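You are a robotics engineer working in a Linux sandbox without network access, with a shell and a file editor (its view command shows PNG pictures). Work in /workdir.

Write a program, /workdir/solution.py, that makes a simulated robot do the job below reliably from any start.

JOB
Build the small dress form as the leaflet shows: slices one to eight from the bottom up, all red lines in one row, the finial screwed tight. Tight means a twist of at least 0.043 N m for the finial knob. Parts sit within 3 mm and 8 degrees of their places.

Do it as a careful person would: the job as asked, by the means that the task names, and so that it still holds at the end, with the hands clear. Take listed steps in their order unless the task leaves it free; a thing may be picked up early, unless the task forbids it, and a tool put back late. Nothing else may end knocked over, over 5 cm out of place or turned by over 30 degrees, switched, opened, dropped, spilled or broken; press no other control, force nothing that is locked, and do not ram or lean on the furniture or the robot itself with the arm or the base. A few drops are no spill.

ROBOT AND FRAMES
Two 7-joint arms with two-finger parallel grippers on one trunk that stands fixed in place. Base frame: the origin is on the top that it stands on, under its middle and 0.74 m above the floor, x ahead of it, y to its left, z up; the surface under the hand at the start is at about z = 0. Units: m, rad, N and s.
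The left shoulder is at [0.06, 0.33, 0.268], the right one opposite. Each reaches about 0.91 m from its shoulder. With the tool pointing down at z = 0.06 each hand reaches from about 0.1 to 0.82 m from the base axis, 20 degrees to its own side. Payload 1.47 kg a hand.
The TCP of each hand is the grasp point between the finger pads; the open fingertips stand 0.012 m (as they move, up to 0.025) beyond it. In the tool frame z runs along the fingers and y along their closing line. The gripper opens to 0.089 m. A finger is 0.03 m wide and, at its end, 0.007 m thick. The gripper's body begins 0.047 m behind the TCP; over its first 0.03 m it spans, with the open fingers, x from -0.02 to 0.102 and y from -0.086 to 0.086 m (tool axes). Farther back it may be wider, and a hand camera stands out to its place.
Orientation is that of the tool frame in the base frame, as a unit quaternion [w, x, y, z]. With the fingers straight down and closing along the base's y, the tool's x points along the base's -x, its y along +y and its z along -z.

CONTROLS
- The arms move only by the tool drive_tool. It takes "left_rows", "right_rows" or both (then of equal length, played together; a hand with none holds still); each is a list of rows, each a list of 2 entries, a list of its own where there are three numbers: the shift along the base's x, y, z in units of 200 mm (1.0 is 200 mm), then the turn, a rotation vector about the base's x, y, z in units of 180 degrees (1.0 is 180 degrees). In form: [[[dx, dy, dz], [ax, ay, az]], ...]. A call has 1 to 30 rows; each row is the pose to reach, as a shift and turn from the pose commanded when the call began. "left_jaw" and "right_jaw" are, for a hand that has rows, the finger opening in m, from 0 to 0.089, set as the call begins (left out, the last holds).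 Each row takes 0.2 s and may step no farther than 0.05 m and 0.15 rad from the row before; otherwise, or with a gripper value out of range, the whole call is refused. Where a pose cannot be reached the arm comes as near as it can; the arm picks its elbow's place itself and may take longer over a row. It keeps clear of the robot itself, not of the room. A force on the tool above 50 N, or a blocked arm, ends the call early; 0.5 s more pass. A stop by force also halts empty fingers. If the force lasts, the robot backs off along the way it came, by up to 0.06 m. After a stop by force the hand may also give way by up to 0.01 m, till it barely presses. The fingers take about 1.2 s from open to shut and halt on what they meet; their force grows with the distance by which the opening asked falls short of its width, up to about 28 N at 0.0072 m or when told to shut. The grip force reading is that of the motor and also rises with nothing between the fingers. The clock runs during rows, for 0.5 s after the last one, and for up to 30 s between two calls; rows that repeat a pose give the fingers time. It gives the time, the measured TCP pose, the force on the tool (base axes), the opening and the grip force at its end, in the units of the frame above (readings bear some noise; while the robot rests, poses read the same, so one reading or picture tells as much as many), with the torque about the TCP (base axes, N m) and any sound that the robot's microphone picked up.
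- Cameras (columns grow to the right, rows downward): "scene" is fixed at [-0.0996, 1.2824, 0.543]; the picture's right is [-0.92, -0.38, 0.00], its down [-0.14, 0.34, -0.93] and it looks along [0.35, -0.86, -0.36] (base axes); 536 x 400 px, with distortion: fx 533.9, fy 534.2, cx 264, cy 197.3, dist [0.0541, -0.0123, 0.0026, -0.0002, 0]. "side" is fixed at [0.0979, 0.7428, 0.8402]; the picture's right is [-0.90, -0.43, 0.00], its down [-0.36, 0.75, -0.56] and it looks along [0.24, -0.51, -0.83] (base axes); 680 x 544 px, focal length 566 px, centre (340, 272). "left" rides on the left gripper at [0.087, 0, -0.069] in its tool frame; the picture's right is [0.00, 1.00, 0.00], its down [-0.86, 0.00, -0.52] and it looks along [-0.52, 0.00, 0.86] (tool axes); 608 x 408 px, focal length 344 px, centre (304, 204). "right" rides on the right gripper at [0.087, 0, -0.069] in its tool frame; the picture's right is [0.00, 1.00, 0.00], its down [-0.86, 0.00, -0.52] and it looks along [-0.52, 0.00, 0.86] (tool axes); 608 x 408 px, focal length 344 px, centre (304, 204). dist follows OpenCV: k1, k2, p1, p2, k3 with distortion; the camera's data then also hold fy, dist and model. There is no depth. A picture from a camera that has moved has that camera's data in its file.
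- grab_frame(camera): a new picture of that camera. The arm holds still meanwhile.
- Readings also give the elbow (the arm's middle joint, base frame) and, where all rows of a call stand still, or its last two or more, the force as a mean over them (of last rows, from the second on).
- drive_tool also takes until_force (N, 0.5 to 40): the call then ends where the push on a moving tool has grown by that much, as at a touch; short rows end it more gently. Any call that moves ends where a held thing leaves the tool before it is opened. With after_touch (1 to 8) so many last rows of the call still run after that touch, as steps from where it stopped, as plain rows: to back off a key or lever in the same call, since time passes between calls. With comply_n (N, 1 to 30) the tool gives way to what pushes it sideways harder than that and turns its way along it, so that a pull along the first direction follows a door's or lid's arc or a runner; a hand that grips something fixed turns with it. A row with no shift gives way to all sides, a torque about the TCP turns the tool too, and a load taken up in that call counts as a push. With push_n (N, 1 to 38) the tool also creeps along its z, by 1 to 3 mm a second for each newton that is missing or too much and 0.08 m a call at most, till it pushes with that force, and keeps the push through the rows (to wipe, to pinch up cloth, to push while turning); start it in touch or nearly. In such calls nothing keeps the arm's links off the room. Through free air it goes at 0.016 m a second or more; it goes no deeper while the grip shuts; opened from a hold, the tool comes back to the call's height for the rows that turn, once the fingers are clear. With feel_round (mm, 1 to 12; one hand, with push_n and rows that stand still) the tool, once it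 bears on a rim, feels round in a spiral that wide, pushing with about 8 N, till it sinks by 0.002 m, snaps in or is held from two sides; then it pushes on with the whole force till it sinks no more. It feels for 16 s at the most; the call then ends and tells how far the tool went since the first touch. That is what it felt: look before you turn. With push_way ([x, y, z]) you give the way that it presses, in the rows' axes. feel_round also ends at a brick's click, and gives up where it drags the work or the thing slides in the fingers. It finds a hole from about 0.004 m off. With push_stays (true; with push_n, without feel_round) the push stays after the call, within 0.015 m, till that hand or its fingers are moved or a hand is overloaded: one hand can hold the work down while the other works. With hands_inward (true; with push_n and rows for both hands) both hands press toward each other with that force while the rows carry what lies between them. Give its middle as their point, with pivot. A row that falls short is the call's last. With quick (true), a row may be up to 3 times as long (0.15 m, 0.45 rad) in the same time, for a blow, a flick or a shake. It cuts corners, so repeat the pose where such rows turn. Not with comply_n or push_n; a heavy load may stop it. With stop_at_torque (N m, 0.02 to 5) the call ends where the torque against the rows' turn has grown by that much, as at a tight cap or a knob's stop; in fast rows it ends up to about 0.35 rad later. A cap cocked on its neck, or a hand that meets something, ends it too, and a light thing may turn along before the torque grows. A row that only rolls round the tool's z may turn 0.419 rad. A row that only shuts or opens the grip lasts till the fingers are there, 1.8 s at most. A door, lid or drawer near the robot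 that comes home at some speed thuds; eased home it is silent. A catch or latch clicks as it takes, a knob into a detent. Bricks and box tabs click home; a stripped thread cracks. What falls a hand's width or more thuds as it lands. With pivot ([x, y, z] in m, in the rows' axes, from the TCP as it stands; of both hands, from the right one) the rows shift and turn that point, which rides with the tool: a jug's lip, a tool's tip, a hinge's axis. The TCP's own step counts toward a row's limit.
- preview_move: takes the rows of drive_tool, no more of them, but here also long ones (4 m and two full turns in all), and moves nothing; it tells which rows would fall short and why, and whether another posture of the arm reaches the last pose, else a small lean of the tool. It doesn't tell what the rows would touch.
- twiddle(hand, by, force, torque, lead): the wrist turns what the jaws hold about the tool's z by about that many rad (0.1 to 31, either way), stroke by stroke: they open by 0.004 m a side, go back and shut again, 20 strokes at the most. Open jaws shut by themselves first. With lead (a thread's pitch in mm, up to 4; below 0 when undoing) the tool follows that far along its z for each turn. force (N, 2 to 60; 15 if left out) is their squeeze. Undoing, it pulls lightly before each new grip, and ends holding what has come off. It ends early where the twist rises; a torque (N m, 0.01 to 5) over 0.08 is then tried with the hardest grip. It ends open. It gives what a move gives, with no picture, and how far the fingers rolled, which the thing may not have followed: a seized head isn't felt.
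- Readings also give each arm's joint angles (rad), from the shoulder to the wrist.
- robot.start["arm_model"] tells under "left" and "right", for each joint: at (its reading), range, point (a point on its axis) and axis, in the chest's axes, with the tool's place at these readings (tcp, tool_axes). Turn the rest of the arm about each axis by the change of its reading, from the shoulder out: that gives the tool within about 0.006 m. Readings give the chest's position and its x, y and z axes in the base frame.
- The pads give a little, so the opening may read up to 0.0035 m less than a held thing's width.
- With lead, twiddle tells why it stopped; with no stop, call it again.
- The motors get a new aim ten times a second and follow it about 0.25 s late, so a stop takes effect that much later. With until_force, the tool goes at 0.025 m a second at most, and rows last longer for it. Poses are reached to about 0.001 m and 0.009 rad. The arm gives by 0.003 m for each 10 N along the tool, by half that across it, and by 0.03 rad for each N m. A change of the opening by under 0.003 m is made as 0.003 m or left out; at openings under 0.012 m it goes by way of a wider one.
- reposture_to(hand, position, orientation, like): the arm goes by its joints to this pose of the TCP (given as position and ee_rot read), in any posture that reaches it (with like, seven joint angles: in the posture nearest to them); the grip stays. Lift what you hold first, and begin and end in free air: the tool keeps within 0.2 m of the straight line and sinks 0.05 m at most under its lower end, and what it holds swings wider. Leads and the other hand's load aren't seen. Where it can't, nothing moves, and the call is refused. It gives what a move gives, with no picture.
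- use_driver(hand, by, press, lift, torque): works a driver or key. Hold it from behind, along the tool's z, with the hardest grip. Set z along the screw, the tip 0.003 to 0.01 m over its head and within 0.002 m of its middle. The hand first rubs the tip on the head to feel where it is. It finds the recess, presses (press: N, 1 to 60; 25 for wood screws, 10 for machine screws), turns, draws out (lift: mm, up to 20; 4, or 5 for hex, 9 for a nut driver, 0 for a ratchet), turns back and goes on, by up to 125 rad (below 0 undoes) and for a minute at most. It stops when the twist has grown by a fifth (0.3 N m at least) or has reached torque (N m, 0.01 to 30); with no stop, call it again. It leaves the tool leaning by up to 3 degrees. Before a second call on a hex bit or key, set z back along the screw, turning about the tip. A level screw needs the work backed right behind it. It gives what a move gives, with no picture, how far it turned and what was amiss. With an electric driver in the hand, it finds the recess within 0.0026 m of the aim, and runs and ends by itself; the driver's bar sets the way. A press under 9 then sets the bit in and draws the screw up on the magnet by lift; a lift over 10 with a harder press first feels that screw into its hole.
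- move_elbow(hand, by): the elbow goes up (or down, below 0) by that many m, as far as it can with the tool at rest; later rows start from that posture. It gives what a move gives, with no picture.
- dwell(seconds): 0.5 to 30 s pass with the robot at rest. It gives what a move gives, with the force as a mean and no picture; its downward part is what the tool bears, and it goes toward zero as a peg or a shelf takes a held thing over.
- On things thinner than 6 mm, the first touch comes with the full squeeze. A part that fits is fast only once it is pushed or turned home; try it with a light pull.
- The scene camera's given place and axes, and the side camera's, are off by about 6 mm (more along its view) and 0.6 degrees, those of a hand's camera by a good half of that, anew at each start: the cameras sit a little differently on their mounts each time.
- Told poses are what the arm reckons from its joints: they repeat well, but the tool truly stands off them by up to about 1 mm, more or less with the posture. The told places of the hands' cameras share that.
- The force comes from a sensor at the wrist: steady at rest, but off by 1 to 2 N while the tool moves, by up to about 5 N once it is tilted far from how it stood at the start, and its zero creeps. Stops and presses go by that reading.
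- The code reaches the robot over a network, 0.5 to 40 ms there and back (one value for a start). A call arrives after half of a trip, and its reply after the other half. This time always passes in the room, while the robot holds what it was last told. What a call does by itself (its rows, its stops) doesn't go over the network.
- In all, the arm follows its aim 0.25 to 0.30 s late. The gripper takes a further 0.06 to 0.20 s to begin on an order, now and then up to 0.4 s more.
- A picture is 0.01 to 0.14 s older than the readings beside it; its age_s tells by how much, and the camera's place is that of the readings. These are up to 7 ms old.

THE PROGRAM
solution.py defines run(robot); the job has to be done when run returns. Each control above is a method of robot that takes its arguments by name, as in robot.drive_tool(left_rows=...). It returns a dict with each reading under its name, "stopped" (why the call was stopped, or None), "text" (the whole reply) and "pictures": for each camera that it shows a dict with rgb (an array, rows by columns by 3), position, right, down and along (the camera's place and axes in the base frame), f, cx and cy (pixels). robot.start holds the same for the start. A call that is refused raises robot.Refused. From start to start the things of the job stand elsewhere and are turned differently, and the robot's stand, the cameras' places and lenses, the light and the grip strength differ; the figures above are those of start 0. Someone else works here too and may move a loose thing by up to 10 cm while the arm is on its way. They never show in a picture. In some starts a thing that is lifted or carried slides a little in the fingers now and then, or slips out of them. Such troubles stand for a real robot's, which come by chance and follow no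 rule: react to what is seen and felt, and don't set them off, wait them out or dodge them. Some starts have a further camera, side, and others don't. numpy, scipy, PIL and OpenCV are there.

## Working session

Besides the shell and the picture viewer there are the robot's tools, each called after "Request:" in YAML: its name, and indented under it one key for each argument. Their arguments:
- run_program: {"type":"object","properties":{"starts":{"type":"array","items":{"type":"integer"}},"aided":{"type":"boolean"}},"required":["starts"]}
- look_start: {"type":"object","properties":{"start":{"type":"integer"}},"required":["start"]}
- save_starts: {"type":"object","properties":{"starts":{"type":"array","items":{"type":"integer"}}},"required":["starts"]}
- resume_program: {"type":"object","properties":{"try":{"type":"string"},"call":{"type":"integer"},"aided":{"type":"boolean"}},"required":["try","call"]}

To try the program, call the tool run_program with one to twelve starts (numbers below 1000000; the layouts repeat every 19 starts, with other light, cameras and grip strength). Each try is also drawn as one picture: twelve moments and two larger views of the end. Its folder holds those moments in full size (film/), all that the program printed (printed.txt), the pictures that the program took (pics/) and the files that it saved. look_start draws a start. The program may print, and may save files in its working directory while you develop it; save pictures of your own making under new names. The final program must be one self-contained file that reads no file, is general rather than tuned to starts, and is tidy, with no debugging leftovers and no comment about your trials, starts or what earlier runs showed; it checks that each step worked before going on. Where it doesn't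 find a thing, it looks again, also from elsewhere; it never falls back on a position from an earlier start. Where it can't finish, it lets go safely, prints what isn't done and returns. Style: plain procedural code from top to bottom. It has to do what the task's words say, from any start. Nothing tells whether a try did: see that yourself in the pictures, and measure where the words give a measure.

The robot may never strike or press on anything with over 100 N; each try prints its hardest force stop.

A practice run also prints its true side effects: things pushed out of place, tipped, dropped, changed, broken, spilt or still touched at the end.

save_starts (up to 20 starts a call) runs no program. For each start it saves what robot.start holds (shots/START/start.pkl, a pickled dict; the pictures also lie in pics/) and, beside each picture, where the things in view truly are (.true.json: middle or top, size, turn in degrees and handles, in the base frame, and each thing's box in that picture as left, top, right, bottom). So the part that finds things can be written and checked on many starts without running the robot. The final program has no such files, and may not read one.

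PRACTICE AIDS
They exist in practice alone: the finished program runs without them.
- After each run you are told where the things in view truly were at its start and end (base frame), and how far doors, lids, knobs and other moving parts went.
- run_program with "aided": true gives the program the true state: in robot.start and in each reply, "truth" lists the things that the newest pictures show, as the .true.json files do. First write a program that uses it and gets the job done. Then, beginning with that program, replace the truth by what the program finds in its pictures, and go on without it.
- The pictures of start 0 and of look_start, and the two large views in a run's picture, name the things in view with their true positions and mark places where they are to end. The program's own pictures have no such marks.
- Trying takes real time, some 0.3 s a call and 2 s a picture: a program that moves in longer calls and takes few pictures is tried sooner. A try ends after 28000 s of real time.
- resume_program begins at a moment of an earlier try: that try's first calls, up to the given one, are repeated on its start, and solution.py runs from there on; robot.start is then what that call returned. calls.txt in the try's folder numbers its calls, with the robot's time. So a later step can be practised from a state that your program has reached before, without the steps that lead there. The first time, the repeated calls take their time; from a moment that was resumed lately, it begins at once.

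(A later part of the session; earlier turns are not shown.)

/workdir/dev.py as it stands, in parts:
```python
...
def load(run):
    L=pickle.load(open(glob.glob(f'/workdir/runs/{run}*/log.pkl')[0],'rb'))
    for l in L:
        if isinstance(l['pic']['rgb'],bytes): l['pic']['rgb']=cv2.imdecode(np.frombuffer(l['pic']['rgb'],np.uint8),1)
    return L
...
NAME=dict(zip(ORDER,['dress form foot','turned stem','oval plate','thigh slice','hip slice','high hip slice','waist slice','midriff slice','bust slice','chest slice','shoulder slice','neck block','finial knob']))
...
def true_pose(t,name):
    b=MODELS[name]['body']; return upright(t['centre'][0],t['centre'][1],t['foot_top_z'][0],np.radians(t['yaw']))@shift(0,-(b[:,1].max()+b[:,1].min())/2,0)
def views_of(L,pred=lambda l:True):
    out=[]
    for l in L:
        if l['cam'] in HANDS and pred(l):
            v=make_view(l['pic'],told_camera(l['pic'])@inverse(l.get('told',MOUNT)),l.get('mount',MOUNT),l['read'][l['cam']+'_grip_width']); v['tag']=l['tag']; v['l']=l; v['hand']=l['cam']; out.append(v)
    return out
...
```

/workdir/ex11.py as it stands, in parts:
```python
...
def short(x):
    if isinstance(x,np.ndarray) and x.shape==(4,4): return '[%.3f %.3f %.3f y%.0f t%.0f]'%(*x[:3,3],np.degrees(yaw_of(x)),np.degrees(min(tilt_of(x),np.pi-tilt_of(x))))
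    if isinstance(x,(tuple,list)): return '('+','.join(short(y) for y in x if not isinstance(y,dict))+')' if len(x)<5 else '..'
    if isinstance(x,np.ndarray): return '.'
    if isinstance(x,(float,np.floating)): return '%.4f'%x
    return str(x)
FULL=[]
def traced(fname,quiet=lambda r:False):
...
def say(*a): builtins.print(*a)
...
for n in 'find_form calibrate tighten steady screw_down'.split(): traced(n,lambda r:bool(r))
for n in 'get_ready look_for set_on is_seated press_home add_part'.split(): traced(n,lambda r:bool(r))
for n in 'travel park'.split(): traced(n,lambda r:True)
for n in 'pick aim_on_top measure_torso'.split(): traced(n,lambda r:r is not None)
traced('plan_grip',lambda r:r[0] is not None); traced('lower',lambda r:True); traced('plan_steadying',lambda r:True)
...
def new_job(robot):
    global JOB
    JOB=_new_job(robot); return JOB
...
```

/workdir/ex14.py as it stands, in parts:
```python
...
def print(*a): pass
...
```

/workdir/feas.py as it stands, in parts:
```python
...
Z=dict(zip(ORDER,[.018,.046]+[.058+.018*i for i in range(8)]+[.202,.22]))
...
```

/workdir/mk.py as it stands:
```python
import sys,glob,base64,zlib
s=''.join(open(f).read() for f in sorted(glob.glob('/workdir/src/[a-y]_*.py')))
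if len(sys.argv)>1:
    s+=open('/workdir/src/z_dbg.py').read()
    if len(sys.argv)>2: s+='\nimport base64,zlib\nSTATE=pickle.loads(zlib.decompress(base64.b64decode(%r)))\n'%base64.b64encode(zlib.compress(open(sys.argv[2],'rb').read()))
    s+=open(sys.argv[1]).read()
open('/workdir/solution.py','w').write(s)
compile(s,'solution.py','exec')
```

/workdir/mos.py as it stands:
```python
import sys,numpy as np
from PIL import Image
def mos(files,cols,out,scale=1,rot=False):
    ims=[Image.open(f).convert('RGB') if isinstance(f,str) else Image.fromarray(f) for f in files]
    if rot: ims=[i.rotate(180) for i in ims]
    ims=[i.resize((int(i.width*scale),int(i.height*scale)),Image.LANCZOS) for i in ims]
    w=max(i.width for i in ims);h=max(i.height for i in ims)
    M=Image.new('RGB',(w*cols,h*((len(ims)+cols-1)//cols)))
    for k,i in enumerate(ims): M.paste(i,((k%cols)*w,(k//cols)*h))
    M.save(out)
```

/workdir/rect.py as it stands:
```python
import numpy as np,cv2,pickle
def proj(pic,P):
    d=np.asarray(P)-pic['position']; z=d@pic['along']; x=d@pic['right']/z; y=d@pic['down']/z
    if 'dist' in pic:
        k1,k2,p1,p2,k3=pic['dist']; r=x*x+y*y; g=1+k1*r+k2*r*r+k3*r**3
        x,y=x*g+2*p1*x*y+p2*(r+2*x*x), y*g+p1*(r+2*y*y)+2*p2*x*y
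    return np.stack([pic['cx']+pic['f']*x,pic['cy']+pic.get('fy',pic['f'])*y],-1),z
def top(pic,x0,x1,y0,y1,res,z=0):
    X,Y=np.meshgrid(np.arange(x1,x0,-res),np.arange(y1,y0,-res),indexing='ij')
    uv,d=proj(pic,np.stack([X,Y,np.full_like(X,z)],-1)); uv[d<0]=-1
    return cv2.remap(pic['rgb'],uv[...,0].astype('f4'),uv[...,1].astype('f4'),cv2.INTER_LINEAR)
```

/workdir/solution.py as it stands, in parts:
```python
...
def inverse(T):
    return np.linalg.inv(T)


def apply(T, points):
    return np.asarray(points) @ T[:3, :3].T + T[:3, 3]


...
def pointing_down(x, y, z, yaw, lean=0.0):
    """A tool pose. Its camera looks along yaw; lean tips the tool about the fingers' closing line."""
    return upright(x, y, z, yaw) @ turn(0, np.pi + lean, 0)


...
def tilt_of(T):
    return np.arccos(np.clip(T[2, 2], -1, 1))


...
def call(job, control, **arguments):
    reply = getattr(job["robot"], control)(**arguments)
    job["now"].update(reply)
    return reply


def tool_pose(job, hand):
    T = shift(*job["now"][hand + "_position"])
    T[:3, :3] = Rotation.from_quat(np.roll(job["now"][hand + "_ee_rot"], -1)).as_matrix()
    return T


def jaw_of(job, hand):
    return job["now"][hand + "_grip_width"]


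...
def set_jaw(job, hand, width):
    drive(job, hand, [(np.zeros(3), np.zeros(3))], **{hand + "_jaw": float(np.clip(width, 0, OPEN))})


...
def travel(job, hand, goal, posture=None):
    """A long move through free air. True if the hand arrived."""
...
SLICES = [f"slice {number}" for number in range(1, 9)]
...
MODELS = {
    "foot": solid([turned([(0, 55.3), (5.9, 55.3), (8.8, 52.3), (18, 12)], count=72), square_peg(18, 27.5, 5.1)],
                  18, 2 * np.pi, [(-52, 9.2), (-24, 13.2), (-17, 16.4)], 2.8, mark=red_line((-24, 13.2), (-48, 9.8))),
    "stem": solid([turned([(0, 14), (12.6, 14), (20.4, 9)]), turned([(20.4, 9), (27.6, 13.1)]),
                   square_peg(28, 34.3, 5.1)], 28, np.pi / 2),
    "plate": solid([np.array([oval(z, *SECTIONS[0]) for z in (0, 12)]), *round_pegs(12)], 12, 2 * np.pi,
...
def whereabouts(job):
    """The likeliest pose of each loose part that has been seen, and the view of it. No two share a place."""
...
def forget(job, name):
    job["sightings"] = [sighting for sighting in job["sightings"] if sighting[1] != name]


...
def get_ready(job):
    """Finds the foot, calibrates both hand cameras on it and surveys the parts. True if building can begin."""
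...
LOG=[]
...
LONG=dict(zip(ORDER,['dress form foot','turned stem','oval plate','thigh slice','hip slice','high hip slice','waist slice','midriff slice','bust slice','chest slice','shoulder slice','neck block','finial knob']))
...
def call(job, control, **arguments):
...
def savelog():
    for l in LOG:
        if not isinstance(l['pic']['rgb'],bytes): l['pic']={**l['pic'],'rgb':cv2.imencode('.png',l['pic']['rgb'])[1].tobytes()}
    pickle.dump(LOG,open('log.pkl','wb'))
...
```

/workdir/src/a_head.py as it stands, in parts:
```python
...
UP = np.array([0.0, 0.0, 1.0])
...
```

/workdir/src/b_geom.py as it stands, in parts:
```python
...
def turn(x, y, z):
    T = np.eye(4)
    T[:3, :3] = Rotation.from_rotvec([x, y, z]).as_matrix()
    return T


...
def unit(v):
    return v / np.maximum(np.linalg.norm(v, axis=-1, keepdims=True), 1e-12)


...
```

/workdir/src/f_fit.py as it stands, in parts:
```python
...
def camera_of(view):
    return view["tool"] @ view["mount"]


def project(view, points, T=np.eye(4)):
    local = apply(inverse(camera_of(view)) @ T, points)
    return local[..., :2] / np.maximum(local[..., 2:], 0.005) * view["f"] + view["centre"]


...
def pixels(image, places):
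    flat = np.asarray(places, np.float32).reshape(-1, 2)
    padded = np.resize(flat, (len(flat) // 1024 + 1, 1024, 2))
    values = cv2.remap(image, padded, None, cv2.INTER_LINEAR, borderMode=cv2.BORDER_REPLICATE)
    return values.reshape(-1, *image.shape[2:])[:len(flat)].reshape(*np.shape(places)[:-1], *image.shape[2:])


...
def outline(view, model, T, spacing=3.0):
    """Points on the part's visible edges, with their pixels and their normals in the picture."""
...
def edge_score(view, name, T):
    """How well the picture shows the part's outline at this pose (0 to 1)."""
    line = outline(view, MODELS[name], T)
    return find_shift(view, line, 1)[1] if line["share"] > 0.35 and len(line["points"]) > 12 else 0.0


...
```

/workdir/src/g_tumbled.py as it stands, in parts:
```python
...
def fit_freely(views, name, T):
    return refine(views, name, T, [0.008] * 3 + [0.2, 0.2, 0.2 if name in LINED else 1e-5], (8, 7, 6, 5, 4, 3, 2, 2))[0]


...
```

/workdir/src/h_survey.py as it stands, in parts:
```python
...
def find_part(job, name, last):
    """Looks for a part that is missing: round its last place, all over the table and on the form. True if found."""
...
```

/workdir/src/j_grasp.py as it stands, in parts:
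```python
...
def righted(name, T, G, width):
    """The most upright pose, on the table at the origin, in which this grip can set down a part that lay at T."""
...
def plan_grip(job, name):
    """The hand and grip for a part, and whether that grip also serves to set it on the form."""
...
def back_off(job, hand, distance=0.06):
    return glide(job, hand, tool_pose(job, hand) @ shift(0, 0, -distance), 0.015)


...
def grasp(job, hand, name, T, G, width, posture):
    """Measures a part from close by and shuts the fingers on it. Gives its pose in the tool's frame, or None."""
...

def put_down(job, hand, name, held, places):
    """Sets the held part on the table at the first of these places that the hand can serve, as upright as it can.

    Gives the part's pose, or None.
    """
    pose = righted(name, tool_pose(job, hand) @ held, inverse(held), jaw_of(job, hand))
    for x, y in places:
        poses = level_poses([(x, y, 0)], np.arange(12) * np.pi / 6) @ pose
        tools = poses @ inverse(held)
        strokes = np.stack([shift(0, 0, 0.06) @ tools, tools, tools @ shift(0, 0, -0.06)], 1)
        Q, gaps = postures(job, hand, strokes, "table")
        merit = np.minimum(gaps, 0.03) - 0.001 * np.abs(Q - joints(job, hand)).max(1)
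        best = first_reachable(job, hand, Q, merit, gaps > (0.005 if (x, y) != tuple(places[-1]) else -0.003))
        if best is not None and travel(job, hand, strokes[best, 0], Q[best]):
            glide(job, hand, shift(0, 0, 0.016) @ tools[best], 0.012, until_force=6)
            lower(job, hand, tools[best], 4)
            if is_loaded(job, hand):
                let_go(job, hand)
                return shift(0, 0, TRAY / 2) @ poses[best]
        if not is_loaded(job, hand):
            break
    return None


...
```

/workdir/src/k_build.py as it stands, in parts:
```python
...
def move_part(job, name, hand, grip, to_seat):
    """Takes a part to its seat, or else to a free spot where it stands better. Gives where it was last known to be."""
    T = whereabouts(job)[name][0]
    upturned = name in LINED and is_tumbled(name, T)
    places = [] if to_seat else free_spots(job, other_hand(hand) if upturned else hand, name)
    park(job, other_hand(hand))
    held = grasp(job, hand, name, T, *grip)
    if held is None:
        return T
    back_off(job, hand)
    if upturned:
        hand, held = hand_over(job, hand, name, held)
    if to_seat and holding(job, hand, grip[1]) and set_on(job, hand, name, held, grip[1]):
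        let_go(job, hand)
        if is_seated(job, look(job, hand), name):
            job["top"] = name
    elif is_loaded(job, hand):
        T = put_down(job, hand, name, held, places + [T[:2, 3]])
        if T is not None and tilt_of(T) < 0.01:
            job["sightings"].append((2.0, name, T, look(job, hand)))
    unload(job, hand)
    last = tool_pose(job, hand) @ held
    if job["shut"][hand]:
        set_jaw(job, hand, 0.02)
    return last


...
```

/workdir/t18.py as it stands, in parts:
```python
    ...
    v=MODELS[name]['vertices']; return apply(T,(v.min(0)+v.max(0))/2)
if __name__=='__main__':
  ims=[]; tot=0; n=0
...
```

```bash
cd /workdir && cat > sub.py <<'E'
def sub(f,a,b,n=1):
    f=f if f.startswith('/') else '/workdir/'+f
    s=open(f).read(); assert s.count(a)>=1,(f,a); assert n!=1 or s.count(a)==1,(f,a,s.count(a)); open(f,'w').write(s.replace(a,b))
E
python3 - <<'E'
from sub import sub
sub('src/j_grasp.py','''def put_down(job, hand, name, held, places):
    """Sets the held part on the table at the first of these places that the hand can serve, as upright as it can.

    Gives the part's pose, or None.
    """
    pose = righted(name, tool_pose(job, hand) @ held, inverse(held), jaw_of(job, hand))
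    for x, y in places:
''','''def put_down(job, hand, name, held, T, places):
    """Sets the held part down as upright as it can: at one of these places, or else back at T, where it lay.

    Gives the part's pose, or None.
    """
    pose = righted(name, T, inverse(held), jaw_of(job, hand))
    for (x, y), room in [(place, 0.005) for place in places] + [(T[:2, 3], -0.003)]:
''')
sub('src/j_grasp.py','gaps > (0.005 if (x, y) != tuple(places[-1]) else -0.003))','gaps > room)')
sub('src/k_build.py','put_down(job, hand, name, held, places + [T[:2, 3]])','put_down(job, hand, name, held, T, places)')
sub('ex11.py',"for n in 'get_ready look_for set_on is_seated press_home add_part'.split()","traced('examine',lambda r:True); traced('find_part',lambda r:bool(r)); traced('survey',lambda r:True); traced('hand_over'); traced('plan_meeting',lambda r:r is not None); traced('close_views',lambda r:True); traced('free_spots',lambda r:len(r)>0)\nfor n in 'get_ready set_on is_seated press_home add_part'.split()")
sub('ex11.py',"'pick aim_on_top measure_torso'","'grasp aim_on_top measure_torso'")
sub('ex11.py',"    if isinstance(x,(tuple,list)): return","    if isinstance(x,dict): return 'v'\n    if isinstance(x,(tuple,list)): return")
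sub('ex11.py',"np.degrees(min(tilt_of(x),np.pi-tilt_of(x)))","np.degrees(tilt_of(x))")
E
cat > ex15.py <<'E'
def centre(name,T):
    v=MODELS[name]['vertices']; return apply(T,(v.min(0)+v.max(0))/2)
def truth_of(job,name):
    t=[t for t in job['now'].get('truth',[]) if t['name']==LONG[name]]
    return t[0] if t else None
_examine=examine
def examine(job,name,guess):
    n0=len(LOG); r=_examine(job,name,guess)
    if len(LOG)>n0: LOG[-1]['examine']={'name':name,'guess':guess,'count':len(LOG)-n0,'found':whereabouts(job)[name][0] if r else None}
    job['exams']=job.get('exams',0)+1
    return r
def drop(job,name,rng):
    hand,grip,_=plan_grip(job,name)
    if hand is None or grasp(job,hand,name,whereabouts(job)[name][0],*grip) is None: return None
    back_off(job,hand)
    h=rng.choice([0.1,0.16,0.22]); side=1 if hand=='left' else -1
    for k in range(20):
        goal=pointing_down(rng.uniform(0.22,job['room']['leaflet']-0.08),job['room']['middle']+side*rng.uniform(0.05,0.3),h+0.04,rng.uniform(0,6.3),rng.uniform(0.6,1.3))
        if travel(job,hand,goal): break
    set_jaw(job,hand,jaw_of(job,hand)+0.02); call(job,'dwell',seconds=1.5); set_jaw(job,hand,0.02)
    return tool_pose(job,hand)
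def run(robot):
    job=new_job(robot); rng=np.random.default_rng(int(abs(robot.start['pictures']['left']['rgb'].sum()))%100000)
    try:
        if not get_ready(job): return
        for name in ['stem','finial','neck block','plate',*rng.permutation(SLICES)[:4]]:
            name=str(name); job.update({"tried grips": [], "tried ways": []})
            if name not in whereabouts(job): continue
            last=drop(job,name,rng); out=[name,'#%d'%job['n']]
            if last is None: continue
            for k in range(5):
                job['exams']=0
                if not find_part(job,name,last):
                    call(job,'grab_frame',camera='scene'); t=truth_of(job,name); out.append('LOST ex%d %s'%(job['exams'],t and (t['centre'],t['tilt']))); break
                T=whereabouts(job)[name][0]; t=truth_of(job,name)
                out.append('[#%d ex%d t%.0f/%s d%s]'%(job['n'],job['exams'],np.degrees(tilt_of(T)),t and t['tilt'],t and ((centre(name,T)-t['centre'])*1000).round().astype(int)))
                if tilt_of(T)<0.04: out.append('OK'); break
                hand,grip,_=plan_grip(job,name)
                if hand is None: out.append('NOGRIP'); break
                last=move_part(job,name,hand,grip,False); forget(job,name)
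            say(*out); FULL.append(' '.join(out))
    finally:
        savelog(); open('full.txt','w').write('\n'.join(FULL)); pickle.dump({k:v for k,v in job.items() if k in('arm','room','form','top','told mount','mount','n')},open('st.pkl','wb'))
E
cat ex11.py ex15.py > /tmp/e.py; python3 mk.py /tmp/e.py; python3 -m pyflakes solution.py 2>&1 | head
```

```text
python3.13: No module named pyflakes
```

Request:
run_program:
  starts: [0,2,5]
  aided: true

```text
start 0: the program ran to its end; ended at 1140 s after 775 calls; force stops 0; side effects: none; picture: runs/025_start0/film.png
truly, at the start (base frame, m): dress form foot middle [0.338, 0.162, 0.015], turned 110.0 degrees; turned stem middle [0.237, 0.002, 0.024], turned -93.0 degrees; oval plate middle [0.222, 0.323, 0.016], turned -90.0 degrees; thigh slice middle [0.325, -0.001, 0.019], turned -89.0 degrees; hip slice middle [0.395, 0.447, 0.019], turned -97.0 degrees; high hip slice middle [0.405, -0.129, 0.019], turned -84.0 degrees; waist slice middle [0.32, 0.321, 0.019], turned 41.0 degrees; midriff slice middle [0.301, -0.222, 0.013], turned 136.0 degrees; bust slice middle [0.216, 0.448, 0.019], turned -99.0 degrees; chest slice middle [0.404, -0.005, 0.019], turned -91.0 degrees; shoulder slice middle [0.079, 0.458, 0.013], turned -35.0 degrees; neck block middle [0.327, 0.462, 0.018], turned -56.0 degrees; finial knob middle [0.216, -0.173, 0.017], turned -119.0 degrees; dress form leaflet middle [0.581, 0.117, 0.133], turned -89.0 degrees; stem tray middle [0.32, -0.063, 0.005], turned -93.0 degrees; slice tray middle [0.307, 0.385, 0.005], turned -90.0 degrees
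truly, at the end (base frame, m): dress form foot middle [0.338, 0.162, 0.015], turned 110.0 degrees; turned stem middle [0.558, -0.237, 0.018], turned 71.0 degrees; oval plate middle [0.325, 0.443, 0.016], turned 98.0 degrees; thigh slice middle [0.324, -0.002, 0.019], turned -89.0 degrees; hip slice middle [0.382, 0.447, 0.019], turned -86.0 degrees; high hip slice middle [0.414, -0.3, 0.013], turned 127.0 degrees; waist slice middle [0.319, 0.321, 0.019], turned 40.0 degrees; midriff slice middle [0.301, -0.222, 0.013], turned 136.0 degrees; bust slice middle [0.392, 0.357, 0.019], turned 138.0 degrees; chest slice middle [0.228, -0.055, 0.019], turned 68.0 degrees; shoulder slice middle [0.556, 0.534, 0.013], turned -119.0 degrees; neck block middle [0.298, 0.352, 0.017], turned 178.0 degrees; finial knob middle [0.364, -0.01, 0.017], turned -41.0 degrees; slice tray middle [0.307, 0.385, 0.005], turned -90.0 degrees; dress form leaflet middle [0.581, 0.117, 0.133], turned -89.0 degrees; stem tray middle [0.32, -0.063, 0.005], turned -93.0 degrees
stem #85 [#104 ex1 t94/94 d[0 0 0]] [#128 ex1 t92/94 d[ 0 -1 -2]] [#155 ex1 t177/0 d[  0   0 -10]] [#183 ex1 t94/94 d[0 0 0]] [#208 ex1 t0/0 d[ 0  0 -1]] OK
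#239 t351 grasp right finial -> None
#258 t373 grasp right finial -> None
#277 t397 grasp left finial -> None
#302 t431 grasp left finial -> None
#324 t462 grasp right finial -> None
finial #220 [#229 ex1 t72/77 d[0 0 0]] [#249 ex1 t74/78 d[-1  0  0]] [#267 ex1 t68/78 d[0 0 0]] [#291 ex1 t75/78 d[ 0 -1  0]] [#314 ex1 t73/78 d[-1  0  0]]
neck block #339 [#350 ex1 t142/143 d[ 0  0 -1]] [#374 ex1 t140/143 d[ 0  0 -1]] [#399 ex1 t142/143 d[ 0  0 -1]] [#426 ex1 t98/94 d[ 0  0 -2]] [#451 ex1 t179/0 d[  0   1 -10]]
#501 t721 grasp left plate -> None
#521 t749 grasp left plate -> None
#541 t778 grasp left plate -> None
#561 t808 grasp left plate -> None
#581 t839 grasp left plate -> None
plate #481 [#490 ex1 t162/162 d[0 0 1]] [#510 ex1 t162/162 d[0 1 1]] [#530 ex1 t162/162 d[0 0 1]] [#550 ex1 t162/162 d[0 0 1]] [#570 ex1 t162/162 d[0 0 1]]
slice 8 #595 [#605 ex1 t3/3 d[ 0  1 -1]] [#637 ex1 t0/0 d[ 1 -1 -1]] OK
slice 7 #652 [#661 ex1 t0/0 d[ 0  1 -1]] OK
slice 3 #674 [#691 ex1 t19/19 d[ 0  1 -1]] [#717 ex1 t0/0 d[ 0  0 -1]] OK
slice 6 #730 [#739 ex1 t21/20 d[0 1 0]] [#764 ex1 t0/0 d[ 0  0 -1]] OK

start 2: the program ran to its end; ended at 1217 s after 746 calls; force stops 0; side effects: none; picture: runs/025_start2/film.png
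truly, at the start (base frame, m): dress form foot middle [0.378, 0.207, 0.015], turned 119.0 degrees; turned stem middle [0.162, 0.05, 0.018], turned 171.0 degrees; oval plate middle [0.272, 0.373, 0.016], turned -90.0 degrees; thigh slice middle [0.359, 0.047, 0.019], turned -86.0 degrees; hip slice middle [0.445, 0.497, 0.019], turned -97.0 degrees; high hip slice middle [0.384, -0.078, 0.019], turned 144.0 degrees; waist slice middle [0.356, 0.373, 0.019], turned -93.0 degrees; midriff slice middle [0.275, -0.002, 0.019], turned 127.0 degrees; bust slice middle [0.153, 0.46, 0.013], turned 119.0 degrees; chest slice middle [0.438, 0.047, 0.019], turned -88.0 degrees; shoulder slice middle [0.346, 0.508, 0.019], turned 95.0 degrees; neck block middle [0.458, 0.398, 0.018], turned -50.0 degrees; finial knob middle [0.311, -0.129, 0.017], turned 114.0 degrees; slice tray middle [0.357, 0.435, 0.005], turned -90.0 degrees; dress form leaflet middle [0.622, 0.242, 0.133], turned -90.0 degrees; stem tray middle [0.357, -0.015, 0.005], turned -90.0 degrees
truly, at the end (base frame, m): dress form foot middle [0.378, 0.207, 0.015], turned 119.0 degrees; turned stem middle [0.439, -0.229, 0.018], turned 125.0 degrees; oval plate middle [0.408, 0.408, 0.016], turned 86.0 degrees; thigh slice middle [0.336, 0.027, 0.019], turned 87.0 degrees; hip slice middle [0.444, 0.496, 0.019], turned -97.0 degrees; high hip slice middle [0.384, -0.078, 0.019], turned 144.0 degrees; waist slice middle [0.254, 0.503, 0.019], turned 55.0 degrees; midriff slice middle [0.276, -0.179, 0.013], turned 22.0 degrees; bust slice middle [0.494, 0.371, 0.015], turned -141.0 degrees; chest slice middle [0.439, 0.048, 0.019], turned -90.0 degrees; shoulder slice middle [0.338, 0.509, 0.019], turned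 103.0 degrees; neck block middle [0.561, 0.55, 0.012], turned -15.0 degrees; finial knob middle [0.295, -0.089, 0.017], turned -149.0 degrees; slice tray middle [0.355, 0.435, 0.005], turned -90.0 degrees; yellow t-shirt middle [0.341, 0.757, 0.032], its own corners (two of the hem, then the upper outer ends) [[0.336, 0.836, 0.001], [0.345, 0.764, 0.001], [0.243, 0.708, 0.001], [0.418, 0.812, 0.001]], the middle of its top edge [0.318, 0.673, 0.005], 20% lying open; stem tray middle [0.356, -0.015, 0.005], turned -90.0 degrees
#100 t141 grasp right stem -> None
#123 t179 put_down right stem -> None
stem #82 [#91 ex1 t180/0 d[ 0  1 -9]] [#110 ex1 t171/0 d[ 3  0 -7]] [#134 ex1 t93/94 d[-1  1 -1]] [#160 ex1 t0/0 d[ 0  1 -1]] OK
#191 t276 grasp right finial -> None
finial #173 [#182 ex1 t79/79 d[ 0  0 -1]] [#200 ex1 t73/79 d[ 0  0 -1]] [#224 ex1 t75/79 d[-1  1 -1]] [#249 ex1 t0/0 d[-1  2 -1]] OK
#319 t458 grasp left neck block -> None
#331 t474 plan_grip neck block -> (None,None,False)
neck block #262 [#271 ex1 t94/94 d[ 0  0 -1]] [#309 ex2 t178/0 d[  0   0 -10]] [#330 ex1 t179/0 d[  0   0 -10]] NOGRIP
plate #343 [#352 ex1 t0/0 d[ 0  1 -1]] OK
slice 5 #366 [#378 ex1 t0/0 d[ 0  0 -1]] OK
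#416 t615 hand_over left slice 6 -> (left,[0.002 0.004 0.017 y0 t15])
#511 t800 hand_over left slice 6 -> (left,[-0.006 0.004 0.017 y-0 t15])
#597 t971 hand_over left slice 6 -> (left,[-0.002 -0.004 0.015 y-180 t29])
#630 t1032 hand_over left slice 6 -> (left,[-0.006 0.004 0.016 y0 t26])
#654 t1069 hand_over left slice 6 -> (left,[0.008 -0.004 0.016 y-180 t14])
slice 6 #391 [#402 ex1 t163/163 d[0 1 1]] [#498 ex4 t162/162 d[0 1 0]] [#583 ex3 t162/162 d[0 1 0]] [#618 ex1 t162/162 d[1 0 0]] [#640 ex1 t161/162 d[0 0 0]]
#705 t1158 hand_over right slice 1 -> (left,[0.000 -0.001 0.044 y90 t180])
slice 1 #668 [#679 ex1 t158/160 d[0 1 0]] [#722 ex1 t0/0 d[-1  1 -1]] OK
slice 4 #735 [#744 ex1 t0/0 d[ 0  0 -1]] OK

start 5: the program ran to its end; ended at 1390 s after 913 calls; force stops 0; side effects: none; picture: runs/025_start5/film.png
truly, at the start (base frame, m): dress form foot middle [0.292, 0.007, 0.015], turned -67.0 degrees; turned stem middle [0.259, -0.157, 0.024], turned -28.0 degrees; oval plate middle [0.272, 0.173, 0.016], turned -90.0 degrees; thigh slice middle [0.368, -0.158, 0.019], turned -85.0 degrees; hip slice middle [0.456, 0.191, 0.019], turned 97.0 degrees; high hip slice middle [0.457, -0.28, 0.019], turned -80.0 degrees; waist slice middle [0.356, 0.173, 0.019], turned -93.0 degrees; midriff slice middle [0.361, -0.263, 0.019], turned 84.0 degrees; bust slice middle [0.285, 0.311, 0.019], turned -49.0 degrees; chest slice middle [0.447, -0.156, 0.019], turned -87.0 degrees; shoulder slice middle [0.168, 0.271, 0.013], turned -80.0 degrees; neck block middle [0.37, 0.306, 0.018], turned -95.0 degrees; finial knob middle [0.271, -0.232, 0.017], turned 135.0 degrees; slice tray middle [0.357, 0.235, 0.005], turned -90.0 degrees; stem tray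 middle [0.368, -0.22, 0.005], turned -89.0 degrees; dress form leaflet middle [0.62, 0.007, 0.133], turned -89.0 degrees
truly, at the end (base frame, m): dress form foot middle [0.292, 0.007, 0.015], turned -67.0 degrees; turned stem middle [0.242, -0.524, 0.014], turned -27.0 degrees; oval plate middle [0.146, 0.129, 0.01], turned 116.0 degrees; thigh slice middle [0.443, -0.212, 0.019], turned -165.0 degrees; hip slice middle [0.286, 0.171, 0.019], turned 91.0 degrees; high hip slice middle [0.458, -0.286, 0.019], turned -80.0 degrees; waist slice middle [0.453, 0.025, 0.013], turned -34.0 degrees; midriff slice middle [0.361, -0.263, 0.019], turned 84.0 degrees; bust slice middle [0.285, 0.311, 0.019], turned -49.0 degrees; chest slice middle [0.397, 0.269, 0.019], turned -40.0 degrees; shoulder slice middle [0.168, 0.271, 0.013], turned -80.0 degrees; neck block middle [0.41, -0.148, 0.017], turned -6.0 degrees; finial knob middle [0.32, -0.153, 0.017], turned -49.0 degrees; stem tray middle [0.368, -0.22, 0.005], turned -89.0 degrees; yellow t-shirt middle [0.341, 0.557, 0.032], its own corners (two of the hem, then the upper outer ends) [[0.337, 0.636, 0.001], [0.345, 0.564, 0.001], [0.243, 0.508, 0.001], [0.418, 0.612, 0.001]], the middle of its top edge [0.318, 0.473, 0.005], 20% lying open; dress form leaflet middle [0.629, 0.004, 0.133], turned -91.0 degrees
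#365 t558 find_part stem -> False
stem #87 [#115 ex2 t94/94 d[ 0  0 -1]] LOST ex12 ([0.242, -0.524, 0.014], 94)
#404 t610 grasp left finial -> None
#423 t635 grasp left finial -> None
#443 t662 grasp right finial -> None
#497 t746 put_down right finial -> None
finial #378 [#395 ex1 t77/78 d[ 1  1 -1]] [#414 ex1 t78/78 d[ 1  0 -1]] [#433 ex1 t76/79 d[ 1  0 -1]] [#455 ex1 t81/79 d[ 0  0 -2]] [#483 ex1 t77/79 d[0 0 0]]
#558 t837 grasp right neck block -> None
#576 t858 grasp right neck block -> None
#600 t888 grasp right neck block -> None
#619 t915 grasp left neck block -> None
#639 t942 grasp left neck block -> None
neck block #511 [#549 ex3 t142/143 d[-1  0  0]] [#567 ex1 t142/143 d[-1  0  0]] [#594 ex2 t153/143 d[-86  -8 -19]] [#609 ex1 t141/143 d[0 0 0]] [#629 ex1 t141/143 d[0 0 0]]
#683 t1011 hand_over left plate -> (right,[-0.000 0.000 0.038 y-90 t180])
plate #651 [#660 ex1 t162/162 d[0 0 1]] [#701 ex1 t0/0 d[ 0  0 -1]] OK
#747 t1116 hand_over left slice 4 -> (right,[0.001 -0.000 0.044 y90 t180])
slice 4 #714 [#723 ex1 t154/154 d[ 0 -1  1]] [#764 ex1 t0/0 d[ 1  0 -1]] OK
#808 t1220 hand_over left slice 2 -> (right,[0.001 -0.000 0.044 y90 t180])
slice 2 #776 [#785 ex1 t162/162 d[0 0 0]] [#825 ex1 t0/0 d[ 0  0 -1]] OK
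#874 t1332 hand_over right slice 7 -> (left,[0.000 -0.001 0.043 y90 t180])
slice 7 #839 [#848 ex1 t160/160 d[0 0 0]] [#890 ex1 t0/0 d[ 1  1 -1]] OK
slice 1 #903 [#912 ex1 t0/0 d[ 0  0 -1]] OK
```

```bash
cd /workdir && f() { awk -v a=$2 -v b=$3 '{ if (match($0,/^#[0-9]+/)) n=substr($0,2,RLENGTH-1)+0; if (n>=a && n<=b) print }' runs/$1/full.txt | grep -v "travel.*True\|park" | cut -c1-230; echo ----; }; f 025_start0 229 258; f 025_start0 350 374; f 025_start0 490 521; f 025_start2 402 498 | head -50; f 025_start5 549 576;  f 025_start5 115 150
```

```text
#229 t336 close_views  -> ()
#229 t336 examine finial -> True
#229 t336 find_part finial -> True
#229 t336 plan_grip finial -> (right,([-0.016 -0.000 0.021 y180 t93],0.0217,.),False)
#231 t340 free_spots right finial -> ..
   measure finial [ 0.2 -0.   0.2  1.3 -0.2  0. ] edge 0.54 truth [  1.6   9.7  14.5  60.4  52.9 -82.4]
   measure finial [-1.1 -0.1  0.8  0.6  0.  -0. ] edge 0.52 truth [  1.5   9.3  15.8  60.9  52.5 -82.8]
   ! 238 t349 drive_tool stopped in row 5 (right hand): the force on the tool changed by as much as was asked
#239 t351 grasp right finial -> None
#249 t361 close_views  -> ()
#249 t361 examine finial -> True
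#249 t361 find_part finial -> True
#249 t361 plan_grip finial -> (right,([-0.014 0.000 0.029 y-0 t120],0.0217,.),False)
#251 t364 free_spots right finial -> ..
   measure finial [ 0.4  0.2 -0.5  0.1  0.6 -0. ] edge 0.65 truth [  0.9   9.9  13.2  62.2  55.4 -81.1]
   measure finial [-2.  -0.   0.4  0.5  0.3  0. ] edge 0.67 truth [  0.9  10.   15.2  62.8  55.3 -81.3]
   ! 257 t371 drive_tool stopped in row 5 (right hand): the force on the tool changed by as much as was asked
#258 t373 grasp right finial -> None
----
#350 t498 close_views  -> ()
#350 t498 examine neck block -> True
#350 t498 find_part neck block -> True
#350 t498 plan_grip neck block -> (left,([-0.015 0.000 0.002 y-0 t38],0.0255,.),False)
#352 t501 free_spots left neck block -> ..
   measure neck block [-0.8  0.1 -1.2  1.   2.5  0. ] edge 0.63 truth [ -2.7   6.8  30.6  82.7 123.5 -27.4]
   measure neck block [-0.2  0.1 -1.1  1.   1.4 -0. ] edge 0.63 truth [ -2.7   7.4  31.6  83.9 124.7 -27.7]
#359 t509 grasp left neck block -> [0.012 0.000 0.008 y0 t38]
   ! 363 t518 drive_tool stopped in row 14 (left hand): the force on the tool changed by as much as was asked
#363 t518 lower left -> 0.0067
#365 t520 put_down left neck block -> [0.390 0.351 0.020 y109 t114]
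#374 t529 close_views  -> ()
#374 t529 examine neck block -> True
#374 t529 find_part neck block -> True
#374 t529 plan_grip neck block -> (left,([-0.020 -0.000 0.003 y-180 t54],0.0255,.),False)
----
#490 t702 close_views  -> ()
#490 t702 examine plate -> True
#490 t702 find_part plate -> True
#490 t702 plan_grip plate -> (left,([0.000 0.001 -0.015 y0 t0],0.0523,.),False)
#493 t709 free_spots right plate -> ..
   measure plate [ 0.8  0.4 -0.2  0.6  0.2 -0.2] edge 0.67 truth [   0.9   -1.4   28.  -161.4    0.     1. ]
   measure plate [-0.1 -0.1  0.   0.1 -0.1 -0.1] edge 0.69 truth [   0.8   -1.3   28.  -161.3   -0.1    1.1]
   ! 500 t720 drive_tool stopped in row 6 (left hand): the force on the tool changed by as much as was asked
#501 t721 grasp left plate -> None
#510 t731 close_views  -> ()
#510 t731 examine plate -> True
#510 t731 find_part plate -> True
#510 t731 plan_grip plate -> (left,([-0.000 0.001 -0.015 y-180 t0],0.0523,.),False)
#513 t738 free_spots right plate -> ..
   measure plate [-0.6 -0.1 -0.2 -0.5 -0.2 -0.1] edge 0.67 truth [   0.1   -1.3   28.  -162.2   -0.1    1.4]
   measure plate [-0.1 -0.  -0.1  0.1  0.   0.1] edge 0.69 truth [  -0.    -1.4   28.1 -162.1    0.     1.5]
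   ! 520 t748 drive_tool stopped in row 6 (left hand): the force on the tool changed by as much as was asked
#521 t749 grasp left plate -> None
----
#402 t590 close_views  -> ()
#402 t590 examine slice 6 -> True
#402 t590 find_part slice 6 -> True
#402 t590 plan_grip slice 6 -> (left,([0.003 -0.004 -0.013 y0 t14],0.0509,.),False)
#405 t597 free_spots right slice 6 -> ..
   measure slice 6 [ 0.1  0.3  0.  -0.4 -0.   0.2] edge 0.74 truth [ -3.5  -8.2  38.4 169.   -1.5  20.7]
   measure slice 6 [ 0.1 -0.1 -0.2  0.1 -0.   0.1] edge 0.71 truth [ -3.5  -8.1  38.5 169.1  -1.7  20.7]
#413 t609 grasp left slice 6 -> [0.002 0.004 0.017 y0 t15]
   ! 414 t610 drive_tool stopped in row 3 (left hand): the held thing left the tool; the commanded pose is now the measured one
#414 t610 plan_meeting left slice 6 -> ([0.315 0.078 0.215 y68 t78],.,([-0.001 -0.000 0.044 y90 t180],0.0316,.))
#416 t615 hand_over left slice 6 -> (left,[0.002 0.004 0.017 y0 t15])
#431 t641 close_views  -> ()
#431 t641 examine slice 6 -> False
#446 t670 close_views  -> ()
#446 t670 examine slice 6 -> False
#464 t704 close_views  -> ()
#464 t704 examine slice 6 -> False
#498 t776 close_views  -> ()
#498 t776 examine slice 6 -> True
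#498 t776 find_part slice 6 -> True
#498 t776 plan_grip slice 6 -> (left,([0.011 -0.004 -0.011 y0 t14],0.0509,.),False)
----
#549 t825 close_views  -> ()
#549 t825 examine neck block -> True
#549 t825 find_part neck block -> True
#549 t825 plan_grip neck block -> (right,([-0.013 -0.000 -0.002 y-180 t24],0.0255,.),False)
#551 t828 free_spots right neck block -> ..
   measure neck block [-0.3 -0.1 -0.6 -1.  -0.6  0. ] edge 0.56 truth [  -0.2   -7.5   27.7 -108.2  102.5   39. ]
   measure neck block [ 0.6 -0.   0.6 -0.5  2.1  0. ] edge 0.53 truth [  -0.2   -7.6   26.9 -109.9  103.8   37.8]
   ! 557 t836 drive_tool stopped in row 5 (right hand): the force on the tool changed by as much as was asked
#558 t837 grasp right neck block -> None
#567 t846 close_views  -> ()
#567 t846 examine neck block -> True
#567 t846 find_part neck block -> True
#567 t846 plan_grip neck block -> (right,([-0.020 -0.000 0.003 y-180 t53],0.0255,.),False)
#569 t849 free_spots right neck block -> ..
   measure neck block [-0.5  0.3  0.4  1.4  1.9  0. ] edge 0.51 truth [  -0.7   -6.8   27.1 -108.8  103.6   34.8]
   measure neck block [-1.  -0.1 -0.4  0.5 -0.3  0. ] edge 0.55 truth [  -0.6   -6.2   28.  -108.2  103.4   34.6]
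   ! 575 t856 drive_tool stopped in row 5 (right hand): the force on the tool changed by as much as was asked
#576 t858 grasp right neck block -> None
----
#115 t158 close_views  -> ()
#115 t158 examine stem -> True
#115 t158 find_part stem -> True
#115 t158 plan_grip stem -> (right,([-0.017 0.001 0.016 y-90 t86],0.0350,.),False)
#117 t163 free_spots right stem -> ..
   measure stem [-1.8 -0.7 -0.6  0.4  0.9 13. ] edge 0.48 truth [  0.9 -17.2  20.  -67.2  82.2  77. ]
   measure stem [ 0.1 -0.5  0.2 -0.1 -0.9 -0.3] edge 0.51 truth [  1.4 -17.   19.7 -66.7  81.3  77.3]
#124 t172 grasp right stem -> [0.007 0.017 0.013 y90 t86]
   ! 129 t182 drive_tool stopped in row 18 (right hand): the force on the tool changed by as much as was asked
#129 t182 lower right -> 0.0008
#131 t185 put_down right stem -> [0.235 -0.540 0.018 y63 t94]
#140 t195 close_views  -> ()
#140 t195 examine stem -> False
----
```

```bash
cd /workdir && cat > t21.py <<'E'
from dev import *
import show_util as su
E
rm t21.py; sed -n '236,240p;256,258p' runs/025_start0/calls.txt | cut -c1-400; python3 - <<'E'
from dev import *
ims=[]
for run,ns in (('025_start0',(237,256,499,358,519)),('025_start5',(556,574,402,140)),('025_start2',(411,190,189))):
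    for v in views_of(load(run)):
        if v['l']['n'] in ns:
            im=v['rgb'].astype(np.uint8).copy()
            for j,(n,T) in enumerate(v['l'].get('fits',[])):
                for p in outline(v,MODELS[n],T,5)['places']: cv2.circle(im,tuple((p*16).astype(int)),12,(0,255,0),-1,cv2.LINE_AA,4)
                print(run,v['l']['n'],n,'lowest %.4f'%apply(T,MODELS[n]['vertices'])[:,2].min(),'tool z %.4f'%v['tool'][2,3],[ (t['foot_top_z'],t['tilt']) for t in v['l']['read']['truth'] if t['name']==NAME[n]])
            im=im[::-1,::-1].copy(); cv2.putText(im,f"{run} {v['l']['n']} {v['tag']}",(5,18),0,0.6,(0,0,255),2); ims.append(im)
mos(ims,3,'v/a.png')
E
```

```text
236 347.6 s drive_tool
237 347.6 s grab_frame
238 349.2 s drive_tool
239 350.6 s drive_tool
240 352.4 s reposture_to
256 369.4 s grab_frame
257 370.9 s drive_tool
258 372.6 s drive_tool
025_start0 237 finial lowest 0.0064 tool z 0.0639 [([-0.001, 0.034], 77)]
025_start0 256 finial lowest 0.0067 tool z 0.0640 [([0.0, 0.034], 78)]
025_start0 499 plate lowest 0.0060 tool z 0.0680 [([-0.002, 0.034], 162)]
025_start0 519 plate lowest 0.0063 tool z 0.0688 [([-0.002, 0.034], 162)]
025_start5 402 finial lowest 0.0002 tool z 0.0572 [([-0.005, 0.026], 78)]
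025_start5 556 neck block lowest 0.0056 tool z 0.0655 [([-0.001, 0.035], 143)]
025_start5 574 neck block lowest 0.0066 tool z 0.0640 [([-0.001, 0.035], 143)]
025_start2 189 finial lowest 0.0064 tool z 0.0632 [([0.0, 0.034], 79)]
025_start2 411 slice 6 lowest 0.0006 tool z 0.0699 [([-0.01, 0.041], 163)]
```

View /workdir/v/a.png

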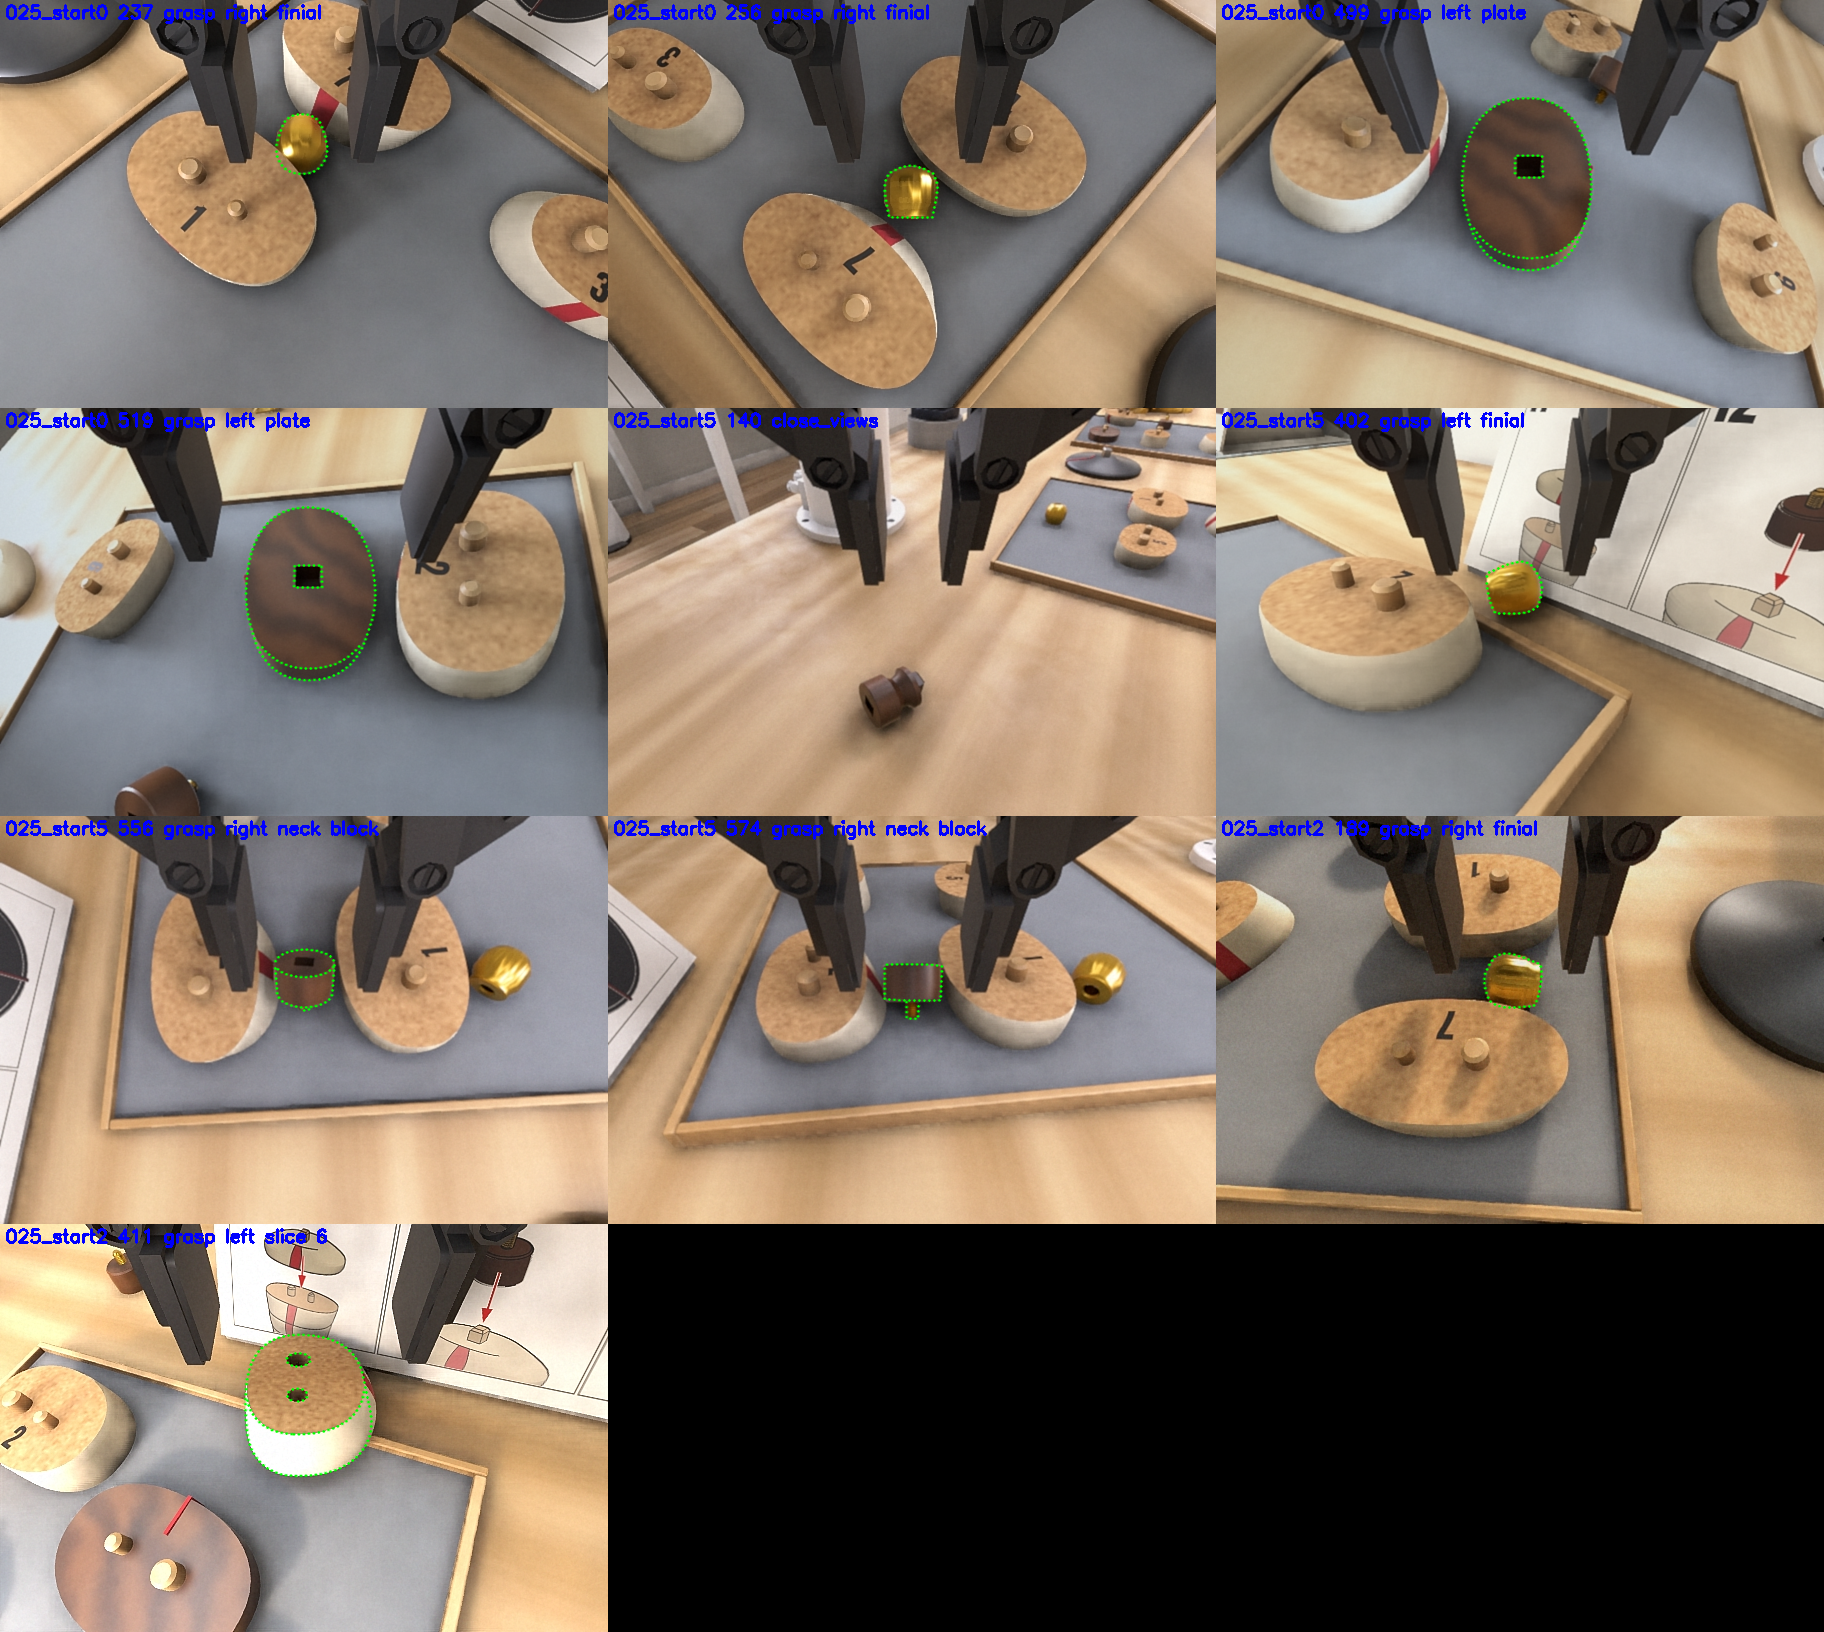

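```bash
cd /workdir && cat > t21.py <<'E'
from dev import *
def exams(run):
    V=views_of(load(run)); out=[]
    for i,v in enumerate(V):
        e=v['l'].get('examine')
        if e:
            t=[t for t in v['l']['read'].get('truth',[]) if t['name']==NAME[e['name']]]
            out.append({**e,'views':V[i-e['count']+1:i+1],'truth':t[0] if t else None,'n':v['l']['n'],'run':run})
    return out
if __name__=='__main__':
    ims=[]
    for run in ('025_start0','025_start2','025_start5'):
        for e in exams(run):
            if e['name']=='stem' and e['found'] is not None and abs(np.degrees(tilt_of(e['found']))-94)<5:
                best=max((fit_freely(e['views'],'stem',e['found']@turn(0,0,s)) for s in np.arange(9)*np.pi/18),key=lambda T:np.mean([edge_score(v,'stem',T) for v in e['views']]))
                print(run,e['n'],[round(float(edge_score(v,'stem',best)),2) for v in e['views']])
                v=min(e['views'],key=lambda v:abs(unit(apply(inverse(best),camera_of(v)[:3,3]))[2]))
                # rectified side view, 12 px/mm
                eye=apply(inverse(best),camera_of(v)[:3,3]); side=unit(np.cross(UP,eye)); Z,R=np.meshgrid(np.arange(-3,39,1/12),np.arange(-17,17,1/12))
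                im=pixels(v['rgb'],project(v,(R[...,None]*side+Z[...,None]*UP)/1000,best)); im=np.clip((im/255)**0.6*255,0,255).astype(np.uint8).copy()
                for z in range(0,36,5): cv2.line(im,((z+3)*12,0),((z+3)*12,408),(0,255,255),1)
                for r in (-14,-10,10,14): cv2.line(im,(0,(r+17)*12),(504,(r+17)*12),(0,255,0),1)
                cv2.putText(im,'%.2f'%unit(eye)[2],(5,18),0,0.6,(0,0,255),2); ims.append(im)
    mos(ims,3,'v/a.png')
E
python3 t21.py
```

```text
025_start0 104 [0.46, 0.48, 0.54]
025_start0 128 [0.44, 0.45, 0.54]
025_start0 183 [0.47, 0.47, 0.62]
025_start2 134 [0.45, 0.44, 0.5]
025_start5 115 [0.42, 0.56, 0.48]
```

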